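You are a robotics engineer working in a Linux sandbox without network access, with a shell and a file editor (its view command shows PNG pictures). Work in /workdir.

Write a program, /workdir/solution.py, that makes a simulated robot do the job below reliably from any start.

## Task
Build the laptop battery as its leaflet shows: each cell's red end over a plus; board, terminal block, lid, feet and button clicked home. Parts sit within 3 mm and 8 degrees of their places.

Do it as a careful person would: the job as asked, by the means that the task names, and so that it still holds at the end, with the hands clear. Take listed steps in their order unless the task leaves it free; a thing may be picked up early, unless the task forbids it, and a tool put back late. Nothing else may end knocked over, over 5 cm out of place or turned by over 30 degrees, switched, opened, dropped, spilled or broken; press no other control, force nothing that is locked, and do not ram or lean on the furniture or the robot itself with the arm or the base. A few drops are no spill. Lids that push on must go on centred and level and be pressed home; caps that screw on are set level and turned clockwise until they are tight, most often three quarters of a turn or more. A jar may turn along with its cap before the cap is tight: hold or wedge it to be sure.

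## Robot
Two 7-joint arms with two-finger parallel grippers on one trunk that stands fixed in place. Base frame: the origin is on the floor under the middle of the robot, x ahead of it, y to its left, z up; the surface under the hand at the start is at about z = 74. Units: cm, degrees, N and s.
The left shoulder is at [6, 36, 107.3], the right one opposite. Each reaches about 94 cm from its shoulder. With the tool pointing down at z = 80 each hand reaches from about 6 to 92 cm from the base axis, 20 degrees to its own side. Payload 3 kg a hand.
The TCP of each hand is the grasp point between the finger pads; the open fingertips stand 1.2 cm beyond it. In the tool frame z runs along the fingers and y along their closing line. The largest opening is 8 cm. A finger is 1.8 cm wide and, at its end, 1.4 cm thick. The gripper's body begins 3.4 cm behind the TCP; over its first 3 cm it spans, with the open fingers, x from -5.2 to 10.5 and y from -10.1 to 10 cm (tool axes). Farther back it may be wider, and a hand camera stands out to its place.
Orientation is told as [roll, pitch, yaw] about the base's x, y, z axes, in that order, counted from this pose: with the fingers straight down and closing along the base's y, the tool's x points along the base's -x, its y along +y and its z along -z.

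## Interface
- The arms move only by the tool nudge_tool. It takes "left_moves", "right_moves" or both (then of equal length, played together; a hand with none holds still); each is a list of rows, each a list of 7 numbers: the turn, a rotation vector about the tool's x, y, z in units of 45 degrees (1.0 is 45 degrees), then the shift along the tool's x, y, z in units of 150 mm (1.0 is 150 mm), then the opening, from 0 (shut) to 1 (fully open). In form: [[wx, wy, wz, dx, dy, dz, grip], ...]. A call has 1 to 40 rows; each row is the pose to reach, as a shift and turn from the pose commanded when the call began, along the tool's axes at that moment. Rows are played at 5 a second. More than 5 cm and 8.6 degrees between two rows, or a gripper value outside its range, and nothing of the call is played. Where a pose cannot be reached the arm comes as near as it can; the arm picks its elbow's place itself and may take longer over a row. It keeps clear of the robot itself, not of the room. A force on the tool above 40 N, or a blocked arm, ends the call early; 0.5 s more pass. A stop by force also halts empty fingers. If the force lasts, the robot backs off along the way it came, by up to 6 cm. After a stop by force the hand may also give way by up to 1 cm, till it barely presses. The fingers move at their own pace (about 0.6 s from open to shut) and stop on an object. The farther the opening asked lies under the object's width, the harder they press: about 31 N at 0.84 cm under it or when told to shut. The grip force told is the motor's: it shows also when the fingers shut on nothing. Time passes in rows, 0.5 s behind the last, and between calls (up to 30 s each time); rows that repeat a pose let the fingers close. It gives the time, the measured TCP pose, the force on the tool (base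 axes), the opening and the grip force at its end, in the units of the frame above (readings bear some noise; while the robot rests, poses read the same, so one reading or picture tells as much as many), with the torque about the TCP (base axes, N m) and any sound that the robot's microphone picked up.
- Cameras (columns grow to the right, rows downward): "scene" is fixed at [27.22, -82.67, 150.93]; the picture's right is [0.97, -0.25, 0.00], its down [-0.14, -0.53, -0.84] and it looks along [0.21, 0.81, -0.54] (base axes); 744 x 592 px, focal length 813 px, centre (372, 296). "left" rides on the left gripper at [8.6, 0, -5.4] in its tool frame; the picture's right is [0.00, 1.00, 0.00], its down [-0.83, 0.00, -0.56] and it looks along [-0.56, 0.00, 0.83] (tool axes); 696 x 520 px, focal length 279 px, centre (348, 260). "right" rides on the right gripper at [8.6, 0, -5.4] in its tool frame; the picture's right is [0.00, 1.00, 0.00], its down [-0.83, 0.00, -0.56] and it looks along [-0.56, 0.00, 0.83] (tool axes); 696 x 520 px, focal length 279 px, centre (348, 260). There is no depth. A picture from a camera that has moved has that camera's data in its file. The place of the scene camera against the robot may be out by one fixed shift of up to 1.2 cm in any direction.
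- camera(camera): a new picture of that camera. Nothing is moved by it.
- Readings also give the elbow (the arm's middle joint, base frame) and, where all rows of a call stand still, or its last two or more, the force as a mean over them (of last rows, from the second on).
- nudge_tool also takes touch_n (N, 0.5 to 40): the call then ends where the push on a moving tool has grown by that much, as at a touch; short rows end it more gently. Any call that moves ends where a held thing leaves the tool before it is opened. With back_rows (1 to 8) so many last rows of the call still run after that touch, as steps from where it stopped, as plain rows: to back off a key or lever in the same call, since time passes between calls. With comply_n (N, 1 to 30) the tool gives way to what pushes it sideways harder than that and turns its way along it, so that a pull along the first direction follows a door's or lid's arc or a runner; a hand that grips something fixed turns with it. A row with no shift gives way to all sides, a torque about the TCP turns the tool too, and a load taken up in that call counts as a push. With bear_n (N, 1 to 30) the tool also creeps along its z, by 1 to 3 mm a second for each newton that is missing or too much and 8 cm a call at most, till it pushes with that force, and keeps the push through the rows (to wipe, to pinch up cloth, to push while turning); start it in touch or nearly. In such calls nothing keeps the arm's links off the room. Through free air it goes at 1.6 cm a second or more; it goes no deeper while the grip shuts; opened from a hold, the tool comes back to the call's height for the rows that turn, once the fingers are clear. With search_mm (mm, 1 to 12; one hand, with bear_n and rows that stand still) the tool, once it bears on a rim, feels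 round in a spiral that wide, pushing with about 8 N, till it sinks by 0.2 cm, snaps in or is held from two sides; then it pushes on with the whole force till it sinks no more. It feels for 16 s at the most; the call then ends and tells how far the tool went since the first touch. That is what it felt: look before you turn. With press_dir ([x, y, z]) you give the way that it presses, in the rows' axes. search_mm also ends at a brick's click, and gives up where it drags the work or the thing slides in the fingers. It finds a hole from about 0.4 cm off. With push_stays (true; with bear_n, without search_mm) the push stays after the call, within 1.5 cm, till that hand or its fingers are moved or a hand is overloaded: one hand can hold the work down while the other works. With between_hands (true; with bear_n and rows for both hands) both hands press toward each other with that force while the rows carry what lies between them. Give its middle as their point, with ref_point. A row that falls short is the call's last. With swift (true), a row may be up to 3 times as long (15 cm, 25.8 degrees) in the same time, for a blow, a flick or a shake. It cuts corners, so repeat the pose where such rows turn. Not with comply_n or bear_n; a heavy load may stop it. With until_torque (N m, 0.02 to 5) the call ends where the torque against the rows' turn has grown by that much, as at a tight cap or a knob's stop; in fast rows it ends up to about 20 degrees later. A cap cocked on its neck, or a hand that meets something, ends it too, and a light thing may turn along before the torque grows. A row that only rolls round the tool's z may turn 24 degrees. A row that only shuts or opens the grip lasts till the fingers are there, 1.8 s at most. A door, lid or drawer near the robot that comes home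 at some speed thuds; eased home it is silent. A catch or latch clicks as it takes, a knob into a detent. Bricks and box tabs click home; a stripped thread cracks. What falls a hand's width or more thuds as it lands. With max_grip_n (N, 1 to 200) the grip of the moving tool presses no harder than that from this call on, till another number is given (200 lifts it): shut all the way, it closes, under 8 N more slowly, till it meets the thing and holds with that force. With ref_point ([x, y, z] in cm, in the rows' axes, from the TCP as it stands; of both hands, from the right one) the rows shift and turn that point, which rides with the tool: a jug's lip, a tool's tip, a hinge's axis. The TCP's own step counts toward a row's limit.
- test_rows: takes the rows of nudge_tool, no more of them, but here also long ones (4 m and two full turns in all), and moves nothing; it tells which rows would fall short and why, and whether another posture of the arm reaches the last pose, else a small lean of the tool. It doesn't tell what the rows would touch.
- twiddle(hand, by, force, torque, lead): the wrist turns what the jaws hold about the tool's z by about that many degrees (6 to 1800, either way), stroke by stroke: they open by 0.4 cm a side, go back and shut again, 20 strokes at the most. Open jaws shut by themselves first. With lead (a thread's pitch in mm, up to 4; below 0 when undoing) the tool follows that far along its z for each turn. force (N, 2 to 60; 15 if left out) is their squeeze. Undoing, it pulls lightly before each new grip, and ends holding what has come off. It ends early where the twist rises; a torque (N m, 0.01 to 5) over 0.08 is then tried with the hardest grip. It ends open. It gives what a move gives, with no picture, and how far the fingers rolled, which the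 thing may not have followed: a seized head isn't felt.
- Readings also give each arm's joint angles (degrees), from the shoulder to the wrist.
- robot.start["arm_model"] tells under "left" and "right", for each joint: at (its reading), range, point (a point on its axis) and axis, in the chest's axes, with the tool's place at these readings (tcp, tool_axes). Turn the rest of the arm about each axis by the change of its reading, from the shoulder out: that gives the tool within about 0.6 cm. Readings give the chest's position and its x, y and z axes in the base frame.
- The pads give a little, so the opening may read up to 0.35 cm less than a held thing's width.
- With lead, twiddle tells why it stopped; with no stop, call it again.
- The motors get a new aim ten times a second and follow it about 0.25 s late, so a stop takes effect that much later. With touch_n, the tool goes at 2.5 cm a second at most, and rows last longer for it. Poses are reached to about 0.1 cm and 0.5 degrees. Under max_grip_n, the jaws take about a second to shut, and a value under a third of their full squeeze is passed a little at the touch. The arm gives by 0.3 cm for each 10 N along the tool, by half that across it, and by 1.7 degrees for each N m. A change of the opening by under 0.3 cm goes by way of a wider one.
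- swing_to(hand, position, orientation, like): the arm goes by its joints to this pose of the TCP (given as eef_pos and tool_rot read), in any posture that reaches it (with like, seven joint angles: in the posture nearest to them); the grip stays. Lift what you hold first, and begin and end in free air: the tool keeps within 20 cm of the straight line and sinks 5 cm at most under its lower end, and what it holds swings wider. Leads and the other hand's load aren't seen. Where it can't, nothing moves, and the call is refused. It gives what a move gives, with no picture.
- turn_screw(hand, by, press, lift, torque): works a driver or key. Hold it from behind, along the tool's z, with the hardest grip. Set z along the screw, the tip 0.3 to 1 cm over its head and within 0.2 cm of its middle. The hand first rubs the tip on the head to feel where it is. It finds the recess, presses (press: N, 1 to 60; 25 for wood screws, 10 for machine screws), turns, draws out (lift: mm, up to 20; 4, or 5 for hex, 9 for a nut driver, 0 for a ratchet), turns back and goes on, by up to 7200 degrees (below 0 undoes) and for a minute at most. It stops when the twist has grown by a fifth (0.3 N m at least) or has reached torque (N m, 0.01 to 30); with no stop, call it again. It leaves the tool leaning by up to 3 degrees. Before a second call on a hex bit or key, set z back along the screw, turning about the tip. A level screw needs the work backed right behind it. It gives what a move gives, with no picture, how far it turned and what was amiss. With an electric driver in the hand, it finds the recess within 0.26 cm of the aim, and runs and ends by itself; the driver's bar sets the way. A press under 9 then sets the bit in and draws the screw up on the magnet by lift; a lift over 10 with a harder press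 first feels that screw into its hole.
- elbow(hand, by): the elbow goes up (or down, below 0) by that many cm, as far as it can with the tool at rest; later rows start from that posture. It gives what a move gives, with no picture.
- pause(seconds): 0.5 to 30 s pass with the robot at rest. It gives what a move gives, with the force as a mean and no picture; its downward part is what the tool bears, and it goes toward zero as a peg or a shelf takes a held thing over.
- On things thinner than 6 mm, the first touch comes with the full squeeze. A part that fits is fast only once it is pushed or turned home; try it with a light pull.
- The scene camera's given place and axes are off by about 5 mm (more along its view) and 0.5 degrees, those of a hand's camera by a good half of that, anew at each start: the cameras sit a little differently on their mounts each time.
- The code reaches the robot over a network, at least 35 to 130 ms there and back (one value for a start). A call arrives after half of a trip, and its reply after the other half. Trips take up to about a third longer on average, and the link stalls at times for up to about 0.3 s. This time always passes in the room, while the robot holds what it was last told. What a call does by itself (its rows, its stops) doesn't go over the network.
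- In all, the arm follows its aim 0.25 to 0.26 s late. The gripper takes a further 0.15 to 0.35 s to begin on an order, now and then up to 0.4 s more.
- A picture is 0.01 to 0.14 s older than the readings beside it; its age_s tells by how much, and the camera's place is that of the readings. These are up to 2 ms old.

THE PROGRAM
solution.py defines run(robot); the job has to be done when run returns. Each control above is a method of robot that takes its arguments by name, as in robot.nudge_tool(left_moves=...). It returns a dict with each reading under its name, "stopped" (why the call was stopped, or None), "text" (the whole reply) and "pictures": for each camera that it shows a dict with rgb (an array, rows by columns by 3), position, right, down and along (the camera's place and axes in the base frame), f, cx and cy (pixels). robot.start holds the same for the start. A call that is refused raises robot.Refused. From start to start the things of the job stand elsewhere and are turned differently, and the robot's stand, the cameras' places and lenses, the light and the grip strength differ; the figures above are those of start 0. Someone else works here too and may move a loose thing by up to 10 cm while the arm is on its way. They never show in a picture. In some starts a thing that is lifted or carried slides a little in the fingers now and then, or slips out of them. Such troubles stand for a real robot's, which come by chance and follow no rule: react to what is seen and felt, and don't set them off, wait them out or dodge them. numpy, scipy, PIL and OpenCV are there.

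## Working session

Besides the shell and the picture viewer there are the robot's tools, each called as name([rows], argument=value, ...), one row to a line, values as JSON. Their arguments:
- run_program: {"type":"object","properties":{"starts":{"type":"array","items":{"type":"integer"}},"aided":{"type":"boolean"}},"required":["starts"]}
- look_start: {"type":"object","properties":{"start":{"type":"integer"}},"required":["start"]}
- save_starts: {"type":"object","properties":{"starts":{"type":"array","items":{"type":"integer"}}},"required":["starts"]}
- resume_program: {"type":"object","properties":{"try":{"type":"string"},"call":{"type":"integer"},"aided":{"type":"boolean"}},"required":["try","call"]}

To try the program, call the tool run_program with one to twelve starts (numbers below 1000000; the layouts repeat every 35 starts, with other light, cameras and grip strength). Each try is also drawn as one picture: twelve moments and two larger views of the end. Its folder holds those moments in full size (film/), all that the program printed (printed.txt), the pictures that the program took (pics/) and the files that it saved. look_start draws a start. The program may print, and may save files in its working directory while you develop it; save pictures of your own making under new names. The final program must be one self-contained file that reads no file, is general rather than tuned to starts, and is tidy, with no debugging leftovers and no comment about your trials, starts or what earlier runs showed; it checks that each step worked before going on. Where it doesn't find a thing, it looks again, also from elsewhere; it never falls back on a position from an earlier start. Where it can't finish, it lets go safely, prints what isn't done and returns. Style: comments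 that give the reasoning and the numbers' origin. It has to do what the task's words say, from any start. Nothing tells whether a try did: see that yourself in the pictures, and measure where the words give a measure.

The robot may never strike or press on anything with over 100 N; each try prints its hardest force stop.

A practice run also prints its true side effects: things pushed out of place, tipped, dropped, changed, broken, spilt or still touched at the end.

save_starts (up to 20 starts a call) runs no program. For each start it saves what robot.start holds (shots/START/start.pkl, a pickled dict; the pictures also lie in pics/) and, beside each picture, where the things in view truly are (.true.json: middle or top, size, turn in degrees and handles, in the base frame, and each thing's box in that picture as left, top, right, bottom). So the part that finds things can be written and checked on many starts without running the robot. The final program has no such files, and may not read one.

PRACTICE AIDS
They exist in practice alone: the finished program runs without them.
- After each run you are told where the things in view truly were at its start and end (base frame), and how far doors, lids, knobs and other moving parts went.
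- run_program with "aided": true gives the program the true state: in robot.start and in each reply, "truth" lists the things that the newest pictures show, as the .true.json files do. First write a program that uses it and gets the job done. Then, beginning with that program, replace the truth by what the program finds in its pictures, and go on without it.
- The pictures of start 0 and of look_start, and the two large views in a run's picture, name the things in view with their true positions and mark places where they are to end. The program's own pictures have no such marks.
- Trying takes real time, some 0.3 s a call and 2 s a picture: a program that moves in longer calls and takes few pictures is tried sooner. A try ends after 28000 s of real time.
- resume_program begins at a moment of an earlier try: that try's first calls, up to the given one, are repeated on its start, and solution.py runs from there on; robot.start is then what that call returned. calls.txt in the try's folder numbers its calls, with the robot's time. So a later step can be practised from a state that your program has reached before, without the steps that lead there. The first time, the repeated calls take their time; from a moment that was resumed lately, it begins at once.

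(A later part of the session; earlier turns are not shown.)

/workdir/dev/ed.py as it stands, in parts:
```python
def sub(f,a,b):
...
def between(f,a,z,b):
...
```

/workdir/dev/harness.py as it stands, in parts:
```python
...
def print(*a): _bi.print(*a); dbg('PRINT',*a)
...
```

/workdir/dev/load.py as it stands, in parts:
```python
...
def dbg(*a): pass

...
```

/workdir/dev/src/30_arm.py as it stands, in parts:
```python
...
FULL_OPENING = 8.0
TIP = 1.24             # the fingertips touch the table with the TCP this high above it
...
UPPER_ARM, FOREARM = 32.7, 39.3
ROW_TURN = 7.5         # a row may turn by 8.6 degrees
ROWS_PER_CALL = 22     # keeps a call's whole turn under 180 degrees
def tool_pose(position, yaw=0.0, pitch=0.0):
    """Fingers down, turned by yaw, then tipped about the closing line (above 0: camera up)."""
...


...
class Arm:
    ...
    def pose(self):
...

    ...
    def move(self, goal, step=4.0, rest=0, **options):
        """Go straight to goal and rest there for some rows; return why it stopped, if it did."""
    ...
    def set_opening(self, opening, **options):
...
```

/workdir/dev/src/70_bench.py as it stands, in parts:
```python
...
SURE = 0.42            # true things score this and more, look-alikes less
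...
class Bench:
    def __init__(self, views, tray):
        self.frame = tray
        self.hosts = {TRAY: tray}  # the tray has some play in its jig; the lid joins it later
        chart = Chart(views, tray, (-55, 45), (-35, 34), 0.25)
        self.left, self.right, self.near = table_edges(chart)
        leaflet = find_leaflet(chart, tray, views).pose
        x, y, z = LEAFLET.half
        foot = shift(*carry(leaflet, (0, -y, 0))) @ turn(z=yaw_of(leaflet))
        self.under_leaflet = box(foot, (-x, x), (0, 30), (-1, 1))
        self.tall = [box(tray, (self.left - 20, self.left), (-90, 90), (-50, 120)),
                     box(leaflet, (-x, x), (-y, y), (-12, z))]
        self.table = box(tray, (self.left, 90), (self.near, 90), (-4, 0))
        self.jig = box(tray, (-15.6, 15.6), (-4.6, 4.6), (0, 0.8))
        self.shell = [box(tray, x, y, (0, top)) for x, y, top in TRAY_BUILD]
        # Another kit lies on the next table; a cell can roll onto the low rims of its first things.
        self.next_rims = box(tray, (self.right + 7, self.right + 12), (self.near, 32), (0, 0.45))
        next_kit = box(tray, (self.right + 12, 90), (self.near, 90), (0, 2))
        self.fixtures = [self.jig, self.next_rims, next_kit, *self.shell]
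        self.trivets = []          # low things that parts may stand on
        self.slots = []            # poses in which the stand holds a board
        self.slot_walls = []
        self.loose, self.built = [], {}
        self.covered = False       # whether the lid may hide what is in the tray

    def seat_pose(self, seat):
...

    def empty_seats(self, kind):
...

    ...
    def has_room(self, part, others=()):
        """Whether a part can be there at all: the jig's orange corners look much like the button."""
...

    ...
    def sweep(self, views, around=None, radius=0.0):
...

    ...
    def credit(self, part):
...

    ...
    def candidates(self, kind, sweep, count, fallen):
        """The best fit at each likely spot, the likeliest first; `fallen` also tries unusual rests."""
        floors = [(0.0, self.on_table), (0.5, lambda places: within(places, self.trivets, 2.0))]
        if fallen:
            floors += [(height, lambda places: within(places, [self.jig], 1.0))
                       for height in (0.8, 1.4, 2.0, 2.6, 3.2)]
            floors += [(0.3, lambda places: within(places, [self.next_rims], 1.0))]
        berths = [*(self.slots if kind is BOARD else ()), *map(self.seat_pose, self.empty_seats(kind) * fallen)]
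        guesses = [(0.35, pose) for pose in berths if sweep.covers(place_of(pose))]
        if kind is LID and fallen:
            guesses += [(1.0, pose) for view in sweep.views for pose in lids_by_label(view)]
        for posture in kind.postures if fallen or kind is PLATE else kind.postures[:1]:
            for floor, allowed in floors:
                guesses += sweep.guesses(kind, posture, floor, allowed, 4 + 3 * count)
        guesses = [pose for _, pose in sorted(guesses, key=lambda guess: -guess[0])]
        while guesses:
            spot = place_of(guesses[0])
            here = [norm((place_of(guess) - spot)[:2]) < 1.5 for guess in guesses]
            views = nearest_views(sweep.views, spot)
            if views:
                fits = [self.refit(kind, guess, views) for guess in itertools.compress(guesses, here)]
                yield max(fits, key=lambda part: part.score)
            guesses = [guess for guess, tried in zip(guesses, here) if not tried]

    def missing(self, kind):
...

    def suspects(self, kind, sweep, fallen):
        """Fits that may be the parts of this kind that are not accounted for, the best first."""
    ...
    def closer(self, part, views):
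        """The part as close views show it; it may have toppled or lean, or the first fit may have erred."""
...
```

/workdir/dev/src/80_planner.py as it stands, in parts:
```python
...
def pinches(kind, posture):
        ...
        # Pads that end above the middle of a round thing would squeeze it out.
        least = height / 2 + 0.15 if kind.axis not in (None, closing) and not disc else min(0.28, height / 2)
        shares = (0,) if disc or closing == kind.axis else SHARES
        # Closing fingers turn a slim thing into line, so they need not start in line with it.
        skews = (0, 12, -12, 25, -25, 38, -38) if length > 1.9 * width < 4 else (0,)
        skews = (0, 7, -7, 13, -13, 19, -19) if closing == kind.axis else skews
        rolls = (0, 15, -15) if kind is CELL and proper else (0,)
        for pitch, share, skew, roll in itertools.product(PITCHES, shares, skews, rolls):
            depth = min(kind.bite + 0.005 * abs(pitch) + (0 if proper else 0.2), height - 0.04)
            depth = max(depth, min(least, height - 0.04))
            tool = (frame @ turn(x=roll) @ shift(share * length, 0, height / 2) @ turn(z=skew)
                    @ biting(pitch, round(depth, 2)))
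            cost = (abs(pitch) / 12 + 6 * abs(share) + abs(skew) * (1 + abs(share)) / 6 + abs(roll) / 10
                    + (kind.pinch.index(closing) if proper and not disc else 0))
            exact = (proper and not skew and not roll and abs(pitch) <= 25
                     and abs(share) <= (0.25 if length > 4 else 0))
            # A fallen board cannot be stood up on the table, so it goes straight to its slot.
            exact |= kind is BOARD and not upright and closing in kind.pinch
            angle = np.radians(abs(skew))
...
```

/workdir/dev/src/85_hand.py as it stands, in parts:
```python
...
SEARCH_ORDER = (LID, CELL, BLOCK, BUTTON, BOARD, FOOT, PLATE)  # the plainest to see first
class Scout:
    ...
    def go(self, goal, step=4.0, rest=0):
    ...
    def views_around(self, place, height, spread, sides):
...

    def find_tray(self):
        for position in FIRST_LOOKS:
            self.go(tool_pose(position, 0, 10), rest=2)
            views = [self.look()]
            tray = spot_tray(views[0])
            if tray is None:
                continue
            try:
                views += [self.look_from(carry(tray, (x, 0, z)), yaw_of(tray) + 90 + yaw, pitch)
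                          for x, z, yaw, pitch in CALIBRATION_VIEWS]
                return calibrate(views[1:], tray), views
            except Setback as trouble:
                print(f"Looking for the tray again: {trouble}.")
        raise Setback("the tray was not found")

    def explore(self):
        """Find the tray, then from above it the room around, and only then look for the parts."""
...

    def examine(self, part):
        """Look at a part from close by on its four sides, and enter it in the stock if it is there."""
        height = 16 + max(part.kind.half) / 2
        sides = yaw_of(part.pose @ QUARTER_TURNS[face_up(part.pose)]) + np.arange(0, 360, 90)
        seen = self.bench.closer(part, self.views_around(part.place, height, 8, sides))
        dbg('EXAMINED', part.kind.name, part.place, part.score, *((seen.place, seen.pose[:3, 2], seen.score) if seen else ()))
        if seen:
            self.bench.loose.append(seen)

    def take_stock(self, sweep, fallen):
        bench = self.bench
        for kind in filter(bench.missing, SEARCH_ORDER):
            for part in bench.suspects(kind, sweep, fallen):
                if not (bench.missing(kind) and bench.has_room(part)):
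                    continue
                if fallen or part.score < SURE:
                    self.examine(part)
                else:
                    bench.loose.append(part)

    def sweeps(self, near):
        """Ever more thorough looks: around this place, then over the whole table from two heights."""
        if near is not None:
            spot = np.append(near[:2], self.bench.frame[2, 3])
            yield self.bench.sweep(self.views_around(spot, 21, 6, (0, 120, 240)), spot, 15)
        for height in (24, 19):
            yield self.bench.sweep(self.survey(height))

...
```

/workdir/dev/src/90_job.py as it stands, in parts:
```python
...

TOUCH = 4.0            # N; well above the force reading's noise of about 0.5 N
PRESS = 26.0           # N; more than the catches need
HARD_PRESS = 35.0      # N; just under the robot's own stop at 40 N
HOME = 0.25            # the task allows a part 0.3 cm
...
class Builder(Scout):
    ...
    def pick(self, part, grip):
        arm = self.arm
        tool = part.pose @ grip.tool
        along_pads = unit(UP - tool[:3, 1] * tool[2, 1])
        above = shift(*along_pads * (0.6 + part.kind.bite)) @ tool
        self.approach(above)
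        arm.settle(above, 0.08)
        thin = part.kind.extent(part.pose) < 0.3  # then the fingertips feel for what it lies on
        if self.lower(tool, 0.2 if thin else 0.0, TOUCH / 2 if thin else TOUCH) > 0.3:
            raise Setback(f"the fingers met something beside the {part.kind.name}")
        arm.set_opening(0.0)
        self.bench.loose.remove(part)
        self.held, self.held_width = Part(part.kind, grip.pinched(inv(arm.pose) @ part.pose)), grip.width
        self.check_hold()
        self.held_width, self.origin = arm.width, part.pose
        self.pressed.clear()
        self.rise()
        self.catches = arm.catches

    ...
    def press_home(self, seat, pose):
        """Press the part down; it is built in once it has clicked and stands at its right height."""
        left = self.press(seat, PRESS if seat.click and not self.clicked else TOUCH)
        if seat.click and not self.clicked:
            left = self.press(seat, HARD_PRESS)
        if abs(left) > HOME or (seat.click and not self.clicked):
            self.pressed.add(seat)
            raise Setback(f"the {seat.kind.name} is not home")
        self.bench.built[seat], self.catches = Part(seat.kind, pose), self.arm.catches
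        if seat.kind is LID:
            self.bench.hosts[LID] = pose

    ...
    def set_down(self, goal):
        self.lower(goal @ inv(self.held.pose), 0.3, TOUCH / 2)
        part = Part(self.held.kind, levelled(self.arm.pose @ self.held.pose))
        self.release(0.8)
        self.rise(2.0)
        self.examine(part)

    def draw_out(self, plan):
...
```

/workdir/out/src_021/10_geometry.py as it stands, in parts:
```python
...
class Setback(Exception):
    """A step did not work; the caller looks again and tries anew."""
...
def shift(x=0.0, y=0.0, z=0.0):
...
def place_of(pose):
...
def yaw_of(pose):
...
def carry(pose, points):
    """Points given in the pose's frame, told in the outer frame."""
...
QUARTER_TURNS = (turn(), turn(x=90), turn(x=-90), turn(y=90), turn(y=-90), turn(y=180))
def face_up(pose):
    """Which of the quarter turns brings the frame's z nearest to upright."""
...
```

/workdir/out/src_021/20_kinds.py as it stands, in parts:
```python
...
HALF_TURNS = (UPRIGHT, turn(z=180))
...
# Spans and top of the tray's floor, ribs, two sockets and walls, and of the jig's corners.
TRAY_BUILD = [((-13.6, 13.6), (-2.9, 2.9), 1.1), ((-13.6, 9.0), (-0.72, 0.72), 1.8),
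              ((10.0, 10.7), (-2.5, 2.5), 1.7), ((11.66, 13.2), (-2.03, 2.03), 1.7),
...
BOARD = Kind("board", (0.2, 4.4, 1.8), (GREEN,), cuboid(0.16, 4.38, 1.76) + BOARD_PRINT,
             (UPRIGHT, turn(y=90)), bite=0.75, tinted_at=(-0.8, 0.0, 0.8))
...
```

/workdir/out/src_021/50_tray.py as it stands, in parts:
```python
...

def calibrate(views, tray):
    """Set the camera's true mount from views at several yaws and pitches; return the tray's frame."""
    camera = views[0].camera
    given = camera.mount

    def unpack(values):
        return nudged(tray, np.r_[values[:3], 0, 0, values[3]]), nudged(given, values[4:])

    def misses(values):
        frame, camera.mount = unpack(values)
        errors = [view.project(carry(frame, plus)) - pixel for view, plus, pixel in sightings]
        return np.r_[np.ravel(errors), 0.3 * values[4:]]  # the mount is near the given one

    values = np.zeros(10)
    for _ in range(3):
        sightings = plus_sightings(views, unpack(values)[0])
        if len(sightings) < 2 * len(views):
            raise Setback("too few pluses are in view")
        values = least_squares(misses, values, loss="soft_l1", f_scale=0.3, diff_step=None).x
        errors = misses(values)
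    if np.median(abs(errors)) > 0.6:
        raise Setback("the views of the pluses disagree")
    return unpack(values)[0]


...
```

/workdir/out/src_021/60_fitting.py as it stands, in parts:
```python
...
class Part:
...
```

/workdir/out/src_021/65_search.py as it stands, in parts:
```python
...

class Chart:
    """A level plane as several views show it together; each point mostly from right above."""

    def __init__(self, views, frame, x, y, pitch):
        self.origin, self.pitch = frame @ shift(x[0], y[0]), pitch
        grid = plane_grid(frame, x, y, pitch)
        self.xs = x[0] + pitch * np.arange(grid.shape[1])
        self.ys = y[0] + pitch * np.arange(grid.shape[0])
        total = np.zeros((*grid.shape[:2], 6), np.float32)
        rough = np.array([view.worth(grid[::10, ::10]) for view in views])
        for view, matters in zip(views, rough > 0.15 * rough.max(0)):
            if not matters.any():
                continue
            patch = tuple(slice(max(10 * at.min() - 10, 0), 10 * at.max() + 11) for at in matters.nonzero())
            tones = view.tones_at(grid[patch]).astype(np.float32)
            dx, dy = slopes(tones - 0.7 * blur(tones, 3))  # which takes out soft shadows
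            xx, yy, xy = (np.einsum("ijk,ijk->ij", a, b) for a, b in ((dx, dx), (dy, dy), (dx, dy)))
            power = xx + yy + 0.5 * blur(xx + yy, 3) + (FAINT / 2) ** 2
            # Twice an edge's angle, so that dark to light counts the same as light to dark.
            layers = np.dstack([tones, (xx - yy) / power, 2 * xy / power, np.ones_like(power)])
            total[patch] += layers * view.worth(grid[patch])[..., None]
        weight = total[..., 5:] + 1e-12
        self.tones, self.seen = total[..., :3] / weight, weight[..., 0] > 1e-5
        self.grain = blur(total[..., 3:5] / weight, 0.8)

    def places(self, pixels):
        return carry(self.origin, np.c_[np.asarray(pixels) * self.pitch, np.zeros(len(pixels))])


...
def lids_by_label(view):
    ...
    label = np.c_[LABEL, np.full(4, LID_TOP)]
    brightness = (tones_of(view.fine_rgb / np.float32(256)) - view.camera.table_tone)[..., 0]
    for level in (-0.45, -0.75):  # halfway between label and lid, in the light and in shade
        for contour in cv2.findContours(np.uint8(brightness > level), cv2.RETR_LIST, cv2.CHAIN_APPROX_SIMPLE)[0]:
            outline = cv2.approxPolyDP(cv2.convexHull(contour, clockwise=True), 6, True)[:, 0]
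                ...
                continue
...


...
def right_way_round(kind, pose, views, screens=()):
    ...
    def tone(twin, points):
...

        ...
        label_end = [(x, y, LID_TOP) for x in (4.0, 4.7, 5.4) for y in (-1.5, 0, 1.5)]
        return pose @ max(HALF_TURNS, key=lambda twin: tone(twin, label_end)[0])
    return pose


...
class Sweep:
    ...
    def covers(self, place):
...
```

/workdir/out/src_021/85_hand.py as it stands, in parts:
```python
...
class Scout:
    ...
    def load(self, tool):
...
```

```bash
cd /workdir && cat > /tmp/e.py <<'EOF'
exec(open('dev/ed.py').read())
sub('50_tray.py', '''def calibrate(views, tray):
    """Set the camera's true mount from views at several yaws and pitches; return the tray's frame."""
''', '''def calibrate(views, tray, keep_height=False):
    """Set the camera's true mount from views at several yaws and pitches; return the tray's frame."""
''')
sub('50_tray.py', '''        return np.r_[np.ravel(errors), 0.3 * values[4:]]  # the mount is near the given one
''', '''        near_given = 0.3 * values[4:]  # the task has the mount right within 0.3 cm and 0.3 degrees
        return np.r_[np.ravel(errors), near_given, 100 * keep_height * values[2]]
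''')
sub('50_tray.py', ', f_scale=0.3, diff_step=None)', ', f_scale=0.3)')
sub('20_kinds.py', '''CHIPS = ''', '''RIB_TOP = 1.8          # of the rib between the two rows of cells
CHIPS = ''')
sub('20_kinds.py', '(-0.72, 0.72), 1.8),', '(-0.72, 0.72), RIB_TOP),')
sub('85_hand.py', '''    def find_tray(self):
''', '''    def feel_tray(self, tray):
        """The tray's frame at the height that the fingertips feel; pictures miss it by up to 0.1 cm."""
        tool = tool_pose(carry(tray, (-2.2, 0, RIB_TOP + TIP)), yaw_of(tray) + 90)
        self.arm.opening = 0.0
        self.go(shift(z=1.5) @ tool, step=1.5, rest=2)
        touched = self.arm.move(shift(z=-0.5) @ tool, step=0.1, touch_n=TOUCH)
        miss = self.arm.pose[2, 3] - tool[2, 3]
        dbg('FELT', miss, self.arm.pose[2, 3] - TIP - 74, tray[2, 3] - 74)
        self.go(shift(z=6) @ tool)
        self.arm.opening = FULL_OPENING
        if not touched or abs(miss) > 0.3:
            raise Setback("the tray is not where the pictures put it")
        return shift(z=miss) @ tray

    def find_tray(self):
''')
sub('85_hand.py', '''                return calibrate(views[1:], tray), views
''', '''                tray = self.feel_tray(calibrate(views[1:], tray))
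                return calibrate(views[1:], tray, keep_height=True), views
''')
sub('90_job.py', '''TOUCH = 4.0            # N; well above the force reading's noise of about 0.5 N
''', '')
sub('30_arm.py', '''ROW_TURN = ''', '''TOUCH = 4.0            # N; well above the force reading's noise of about 0.5 N
ROW_TURN = ''')
sub('90_job.py', '''HARD_PRESS = 35.0      # N; just under the robot's own stop at 40 N''',
 '''HARD_PRESS = 32.0      # N; with the arm's lag this comes close to the robot's own stop at 40 N''')
sub('90_job.py', '''        self.bench.built[seat], self.catches = Part(seat.kind, pose), self.arm.catches
''', '''        pose = shift(z=left) @ pose
        self.bench.built[seat], self.catches = Part(seat.kind, pose), self.arm.catches
''')
sub('90_job.py', '''        arm.set_opening(0.0)
''', '''        if arm.set_opening(0.0):  # fingertips that rub on the table can jam
            arm.move(shift(z=0.1) @ arm.aim, rest=5)
''')
sub('80_planner.py', '''            depth = min(kind.bite + 0.005 * abs(pitch) + (0 if proper else 0.2), height - 0.04)
            depth = max(depth, min(least, height - 0.04))
''', '''            depth = max(kind.bite + 0.005 * abs(pitch) + (0 if proper else 0.2), least)
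            depth = min(depth, height - max(0.04, 0.045 * height))  # the tips stay just off the table
''')
sub('65_search.py', '''        return pose @ max(HALF_TURNS, key=lambda twin: tone(twin, label_end)[0])
''', '''        return pose @ max(HALF_TURNS, key=lambda twin: min(tone(twin, label_end)[0], LABEL_LEVELS[1]))
''')
sub('65_search.py', '''    for level in (-0.45, -0.75):  # halfway between label and lid, in the light and in shade
''', '''    for level in LABEL_LEVELS:
''')
sub('65_search.py', '''class Chart:
''', '''LABEL_LEVELS = (-0.45, -0.75)  # log brightness halfway between label and lid, in light and in shade


class Chart:
''')
between('85_hand.py', '    def examine(self, part):', '    def sweeps(', '''    def examine(self, part):
        """The part as it looks from close by on its four sides, in a list that is empty if it is not there."""
        height = 16 + max(part.kind.half) / 2
        sides = yaw_of(part.pose @ QUARTER_TURNS[face_up(part.pose)]) + np.arange(0, 360, 90)
        seen = self.bench.closer(part, self.views_around(part.place, height, 8, sides))
        dbg('EXAMINED', part.kind.name, part.place, part.score, *((seen.place, seen.pose[:3, 2], seen.score) if seen else ()))
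        return [seen] if seen else []

    def take_stock(self, sweep, fallen):
        """Enter the missing parts that these views show; doubtful ones only if there are no better."""
        bench = self.bench
        for kind in filter(bench.missing, SEARCH_ORDER):
            count, found = bench.missing(kind), []
            for part in bench.suspects(kind, sweep, fallen):
                if sum(bench.credit(one) > SURE for one in found) < count and bench.has_room(part, found):
                    seen = self.examine(part) if fallen or part.score < SURE else [part]
                    found += [one for one in seen if bench.has_room(one, found)]
            bench.loose += sorted(found, key=bench.credit, reverse=True)[:count]

''')
sub('90_job.py', '''        self.examine(part)
''', '''        self.bench.loose += self.examine(part)
''')
sub('70_bench.py', '''        berths = [*(self.slots if kind is BOARD else ()), *map(self.seat_pose, self.empty_seats(kind) * fallen)]
        guesses = [(0.35, pose) for pose in berths if sweep.covers(place_of(pose))]
''', '''        berths = [(1.0, slot) for slot in self.slots if kind is BOARD]
        berths += [(0.35, self.seat_pose(seat)) for seat in self.empty_seats(kind) if fallen]
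        guesses = [(score, pose) for score, pose in berths if sweep.covers(place_of(pose))]
''')
sub('70_bench.py', '''  # the tray has some play in its jig; the lid joins it later''', '''  # what parts are built into; the lid joins it later''')
EOF
python /tmp/e.py; ./mk; ls dev; sed -n 1,200p dev/load.py | cut -c1-220
```

```text
base.py
benches.py
cases.py
check.py
collect.py
ed.py
geo.py
harness.py
heights.py
inject.py
load.py
montage.py
moves.py
pics.py
rolls.py
short.py
show.py
slides.py
slips.py
src
src_013
stats.py
sum.py
t_board.py
t_btn.py
t_cal.py
t_chart.py
t_col.py
t_cover.py
t_dim.py
t_edge.py
t_edges.py
t_elbow.py
t_elbow2.py
t_end.py
t_face.py
t_false.py
t_fit0.py
t_flat.py
t_guess.py
t_held.py
t_ik.py
t_lid.py
t_map.py
t_mark.py
t_mem.py
t_one.py
t_plan.py
t_room.py
t_sec.py
t_size.py
t_slid.py
t_top.py
t_tray.py
t_why.py
x_topple.py
import glob, json, sys, os, pickle, time
sys.path.insert(0,'/workdir/dev')
from montage import montage
from stats import truth
for _f in sorted(glob.glob('/workdir/dev/src/*.py')): exec(compile(open(_f).read(),_f,'exec'))
def load(run,which=None):
    cal=np.load(run+'/cal.npz'); meta=[json.loads(l) for l in open(run+'/views.jsonl')]
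    meta=[m for m in meta if m['cam']=='left']
    files=sorted((f for f in glob.glob(run+'/pics/*_left.png') if not f.endswith('/000_left.png')),key=lambda f:int(os.path.basename(f).split('_')[0]))
    V=[]; cam=Camera(cal['mount'])
    for k,(f,m) in enumerate(zip(files,meta)):
        if which is not None and k not in which: continue
        p=json.load(open(f[:-3]+'json')); p['rgb']=cv2.imread(f)[...,::-1]
        r,pi,y=m['rot']; tool=shift(*m['pos'])@turn(z=y)@turn(y=pi)@turn(x=r)@FINGERS_DOWN
        v=View(p,tool,m['w'],cam); v.raw=np.ascontiguousarray(p['rgb'][...,::-1]); v.truth=m['truth']; v.k=k; V.append(v)
    cam.table_tone=cal['tone'] if 'tone' in cal else table_tone(V[:6],cal['tray'])
    return cal['tray'],V
def start_of(run): return int(run.split('start')[-1])
SURVEYS=sorted(glob.glob('/workdir/runs/009_*')+glob.glob('/workdir/runs/010_*'),key=start_of)

KINDS={'cell':CELL,'plate':PLATE,'board':BOARD,'block':BLOCK,'lid':LID,'foot':FOOT,'button':BUTTON}
def true_pose(t):
    k=KINDS[t['name'].split()[-1]]; P=shift(*t['centre'])@turn(z=t['yaw'])
    if k is LID: P=P@shift(z=-0.25)
    return k,P
def overlay(v,kind,pose,r=None,size=200,gam=0.7,others=()):
    c=v.project(place_of(pose)); r=r or max(25,1.25*abs(v.project(corners((pose,kind.half)))-c).max()); sc=size/2/r
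    M=np.array([[sc,0,size/2-sc*c[0]],[0,sc,size/2-sc*c[1]]])
    im=cv2.warpAffine(v.raw,M,(size,size),flags=cv2.INTER_CUBIC); im=(255*(im/255.)**gam).astype(np.uint8)
    for P,col in [(o,(255,255,0)) for o in others]+[(pose,(255,0,255))]:
        for q in v.project(carry(P,outline_in(v,kind,P,())[0])):
            q=(M@np.r_[q,1]).round().astype(int)
            if 0<=q.min() and q.max()<size: im[q[1],q[0]]=col
    return im
def old_shots(r):
    S=pickle.load(open(f'runs/{r}_start0/shots.pkl','rb')); tray,V=load('runs/009_start0',range(6)); out=[]
    for p in S:
        m=p['reading']; r_,pi,y=m['left_tool_rot']; tool=shift(*m['left_eef_pos'])@turn(z=y)@turn(y=pi)@turn(x=r_)@FINGERS_DOWN
        v=View(p,tool,m['left_width'],V[0].camera); v.raw=np.ascontiguousarray(p['rgb'][...,::-1]); v.tag=p['tag']; v.truth=p['reply'].get('truth'); out.append(v)
    return tray,out
def dbg(*a): pass

np.set_printoptions(precision=2,suppress=True,linewidth=170)
def bench_of(run,nbuilt=0):
    tray,V=load(run,range(20)); b=Bench(V[:8],tray); b.find_fixtures(b.sweep(V))
    for s in SEATS[:nbuilt]:
        b.built[s]=Part(s.kind,b.seat_pose(s))
        if s.kind is LID: b.hosts[LID]=b.seat_pose(s)
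    b.covered=nbuilt>=12
    return b
def pics_before(run,word):
    out=[];k=None
    for l in open(run+'/log.txt'):
        if ' pic ' in l: k=int(l.split()[-1])
        if l.startswith(word): out.append((k,l.strip()))
    return out
class FakeRobot:
    def __init__(s,n): s.start=pickle.load(open(f'/workdir/shots/{n%35}/start.pkl','rb'))
def builder_of(run,nbuilt):
    B=Builder(FakeRobot(start_of(run))); B.bench=bench_of(run,nbuilt); B.planner=Planner(B.arm,B.bench); return B
def cached_builder(s,nbuilt):
    d,T=pickle.load(open('/workdir/out/benches.pkl','rb'))[s]
    b=Bench.__new__(Bench); b.__dict__=d; b.hosts={TRAY:b.frame}
    for seat in SEATS[:nbuilt]:
        b.built[seat]=Part(seat.kind,b.seat_pose(seat))
        if seat.kind is LID: b.hosts[LID]=b.seat_pose(seat)
    b.loose=[Part(*true_pose(t)) for t in T if t['name'].split()[-1] in KINDS and true_pose(t)[0] in [x.kind for x in SEATS[nbuilt+1:]]]
    B=Builder(FakeRobot(s)); B.bench=b; B.planner=Planner(B.arm,b); return B
```

```bash
cd /workdir && cat > dev/t_explore.py <<'EOF'

def run(robot):
    b = Builder(robot); b.explore()
    dbg('STOCK', ' '.join('%s %.2f' % (p.kind.name[-5:], p.score) for p in b.bench.loose))
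EOF
./mk dev/t_explore.py
```

```text
(no output)
```

run_program(starts=[81,91,101], aided=true)

```text
start 81: the program ran to its end; ended at 57 s after 45 calls; force stops 0; side effects: none; picture: runs/024_start81/film.png
truly, at the start (base frame, cm): battery cell middle [56.3, 51.7, 74.9], turned 155.0 degrees; battery cell middle [55.9, 38.6, 74.9], turned 141.0 degrees; battery cell middle [77.7, 54.8, 74.9], turned 83.0 degrees; battery cell middle [82.2, 37.0, 74.9], turned -170.0 degrees; battery cell middle [88.8, 55.4, 74.9], turned -42.0 degrees; battery cell middle [66.2, 55.2, 74.9], turned -64.0 degrees; contact plate middle [67.9, 37.9, 74.9], turned -75.0 degrees; contact plate middle [55.7, 5.3, 74.9], turned -7.0 degrees; contact plate middle [63.5, 1.8, 74.9], turned 14.0 degrees; contact plate middle [71.8, -1.8, 74.9], turned -69.0 degrees; protection board middle [63.0, 15.6, 75.4], turned -88.0 degrees; terminal block middle [54.2, -1.3, 75.2], turned -4.0 degrees; battery lid middle [84.7, 18.9, 74.9], turned -85.0 degrees; battery foot middle [78.3, -1.5, 74.5], turned -96.0 degrees; battery foot middle [76.8, -5.6, 74.5], turned -169.0 degrees; release button middle [66.6, -2.8, 74.6], turned -95.0 degrees
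truly, at the end (base frame, cm): battery cell middle [56.3, 51.7, 74.9], turned 155.0 degrees; battery cell middle [55.9, 38.6, 74.9], turned 141.0 degrees; battery cell middle [77.7, 54.8, 74.9], turned 83.0 degrees; battery cell middle [82.2, 37.0, 74.9], turned -170.0 degrees; battery cell middle [88.8, 55.4, 74.9], turned -42.0 degrees; battery cell middle [66.2, 55.2, 74.9], turned -64.0 degrees; contact plate middle [67.9, 37.9, 74.9], turned -75.0 degrees; contact plate middle [55.7, 5.3, 74.9], turned -7.0 degrees; contact plate middle [63.5, 1.8, 74.9], turned 14.0 degrees; contact plate middle [71.8, -1.8, 74.9], turned -69.0 degrees; protection board middle [63.0, 15.6, 75.4], turned -88.0 degrees; terminal block middle [54.2, -1.3, 75.2], turned -4.0 degrees; battery lid middle [84.7, 18.9, 74.9], turned -85.0 degrees; battery foot middle [78.3, -1.5, 74.5], turned -96.0 degrees; battery foot middle [76.8, -5.6, 74.5], turned -169.0 degrees; release button middle [66.6, -2.8, 74.6], turned -95.0 degrees

start 91: the program ran to its end; ended at 94 s after 61 calls; force stops 0; side effects: none; picture: runs/024_start91/film.png
truly, at the start (base frame, cm): battery cell middle [68.2, 33.0, 74.9], turned -15.0 degrees; battery cell middle [54.1, 18.9, 74.9], turned -105.0 degrees; battery cell middle [71.2, 40.0, 75.3], turned -90.0 degrees; battery cell middle [79.0, 36.5, 75.3], turned -95.0 degrees; battery cell middle [57.4, 46.9, 74.9], turned 41.0 degrees; battery cell middle [88.9, 42.1, 74.9], turned -92.0 degrees; contact plate middle [66.4, 24.9, 74.5], turned 155.0 degrees; contact plate middle [67.8, -3.7, 74.9], turned -31.0 degrees; contact plate middle [62.9, 4.9, 74.9], turned -74.0 degrees; contact plate middle [53.9, 36.3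, 74.9], turned 25.0 degrees; protection board middle [61.2, 10.5, 75.4], turned -90.0 degrees; terminal block middle [58.6, -5.7, 75.2], turned 48.0 degrees; battery lid middle [87.4, 12.9, 74.9], turned 93.0 degrees; battery foot middle [60.7, -0.2, 74.5], turned 36.0 degrees; battery foot middle [56.7, 4.7, 74.5], turned 74.0 degrees; release button middle [72.7, -8.7, 74.6], turned 70.0 degrees
truly, at the end (base frame, cm): battery cell middle [68.2, 33.0, 74.9], turned -15.0 degrees; battery cell middle [54.1, 18.9, 74.9], turned -105.0 degrees; battery cell middle [71.2, 40.0, 75.3], turned -90.0 degrees; battery cell middle [79.0, 36.5, 75.3], turned -95.0 degrees; battery cell middle [57.4, 46.9, 74.9], turned 41.0 degrees; battery cell middle [88.9, 42.1, 74.9], turned -92.0 degrees; contact plate middle [66.4, 24.9, 74.5], turned 155.0 degrees; contact plate middle [67.8, -3.7, 74.9], turned -31.0 degrees; contact plate middle [62.9, 4.9, 74.9], turned -74.0 degrees; contact plate middle [53.9, 36.3, 74.9], turned 25.0 degrees; protection board middle [61.2, 10.5, 75.4], turned -90.0 degrees; terminal block middle [58.6, -5.7, 75.2], turned 48.0 degrees; battery lid middle [87.4, 12.9, 74.9], turned 93.0 degrees; battery foot middle [60.7, -0.2, 74.5], turned 36.0 degrees; battery foot middle [56.7, 4.7, 74.5], turned 74.0 degrees; release button middle [72.7, -8.7, 74.6], turned 70.0 degrees

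start 101: the program ran to its end; ended at 62 s after 45 calls; force stops 0; side effects: none; picture: runs/024_start101/film.png
truly, at the start (base frame, cm): battery cell middle [58.2, 50.0, 75.3], turned -90.0 degrees; battery cell middle [84.6, 47.8, 74.9], turned 97.0 degrees; battery cell middle [76.6, 59.1, 74.9], turned 63.0 degrees; battery cell middle [50.6, 54.6, 74.9], turned 112.0 degrees; battery cell middle [60.1, 58.1, 74.9], turned 157.0 degrees; battery cell middle [69.3, 59.6, 74.9], turned -124.0 degrees; contact plate middle [50.0, 47.1, 74.9], turned 155.0 degrees; contact plate middle [87.0, 33.2, 74.9], turned 169.0 degrees; contact plate middle [63.3, 41.6, 74.9], turned -94.0 degrees; contact plate middle [54.8, 21.9, 74.7], turned -175.0 degrees; protection board middle [58.6, 20.0, 75.4], turned -85.0 degrees; terminal block middle [74.5, 32.3, 75.2], turned 170.0 degrees; battery lid middle [79.9, 24.5, 74.9], turned -90.0 degrees; battery foot middle [70.7, -1.0, 74.5], turned 130.0 degrees; battery foot middle [58.8, 1.2, 74.5], turned -139.0 degrees; release button middle [57.3, 8.3, 74.6], turned -88.0 degrees
truly, at the end (base frame, cm): battery cell middle [58.2, 50.0, 75.3], turned -90.0 degrees; battery cell middle [84.6, 47.8, 74.9], turned 97.0 degrees; battery cell middle [76.6, 59.1, 74.9], turned 63.0 degrees; battery cell middle [50.6, 54.6, 74.9], turned 112.0 degrees; battery cell middle [60.1, 58.1, 74.9], turned 157.0 degrees; battery cell middle [69.3, 59.6, 74.9], turned -124.0 degrees; contact plate middle [50.0, 47.1, 74.9], turned 155.0 degrees; contact plate middle [87.0, 33.2, 74.9], turned 169.0 degrees; contact plate middle [63.3, 41.6, 74.9], turned -94.0 degrees; contact plate middle [54.8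, 21.9, 74.7], turned -175.0 degrees; protection board middle [58.6, 20.0, 75.4], turned -85.0 degrees; terminal block middle [74.5, 32.3, 75.2], turned 170.0 degrees; battery lid middle [79.9, 24.5, 74.9], turned -90.0 degrees; battery foot middle [70.7, -1.0, 74.5], turned 130.0 degrees; battery foot middle [58.8, 1.2, 74.5], turned -139.0 degrees; release button middle [57.3, 8.3, 74.6], turned -88.0 degrees
```

```bash
cd /workdir && grep -hE "FELT|STOCK|EXAM|PRINT" runs/024_*/log.txt; python -c "
import numpy as np,glob
for f in glob.glob('runs/024*/cal.npz'): a=np.load(f); b=np.load(f.replace('024','023')); print(a['tray'][:3,3].round(3), b['tray'][:3,3].round(3),(a['mount']-b['mount'])[:3,3].round(3))"
```

```text
FELT -0.03 1.79 0.02
STOCK lid 0.87 cell 0.79 cell 0.79 cell 0.78 cell 0.77 cell 0.76 cell 0.74 block 0.76 utton 0.78 board 0.73 foot 0.80 foot 0.77 plate 0.69 plate 0.62 plate 0.60 plate 0.59
FELT 0.01 1.79 -0.02
STOCK lid 0.87 cell 0.70 cell 0.70 cell 0.69 cell 0.69 cell 0.68 cell 0.64 block 0.69 utton 0.71 board 0.63 foot 0.72 foot 0.71 plate 0.57 plate 0.57 plate 0.49 plate 0.49
FELT -0.02 1.79 0.01
EXAMINED contact plate [53.95 36.28 74.98] 0.4 [53.95 36.3  74.9 ] [-0. -0.  1.] 0.57
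EXAMINED contact plate [62.89  4.89 74.88] 0.39 [62.93  4.88 74.89] [-0.  0.  1.] 0.54
STOCK lid 0.74 cell 0.65 cell 0.65 cell 0.64 cell 0.63 cell 0.61 cell 0.59 block 0.44 utton 0.61 board 0.59 foot 0.61 foot 0.55 plate 0.57 plate 0.54 plate 0.51 plate 0.42
[73.706 15.563 73.991] [73.701 15.564 74.008] [-0.011 -0.013  0.012]
[68.706 25.557 73.991] [68.707 25.56  74.028] [ 0.005 -0.031  0.043]
[73.691 20.545 73.99 ] [73.699 20.535 73.896] [-0.    -0.015 -0.095]
```

```bash
cd /workdir && sed -i 's/^RIB_TOP = 1.8          #/RIB_TOP = 1.79         #/' dev/src/20_kinds.py && ./mk
```

```text
(no output)
```

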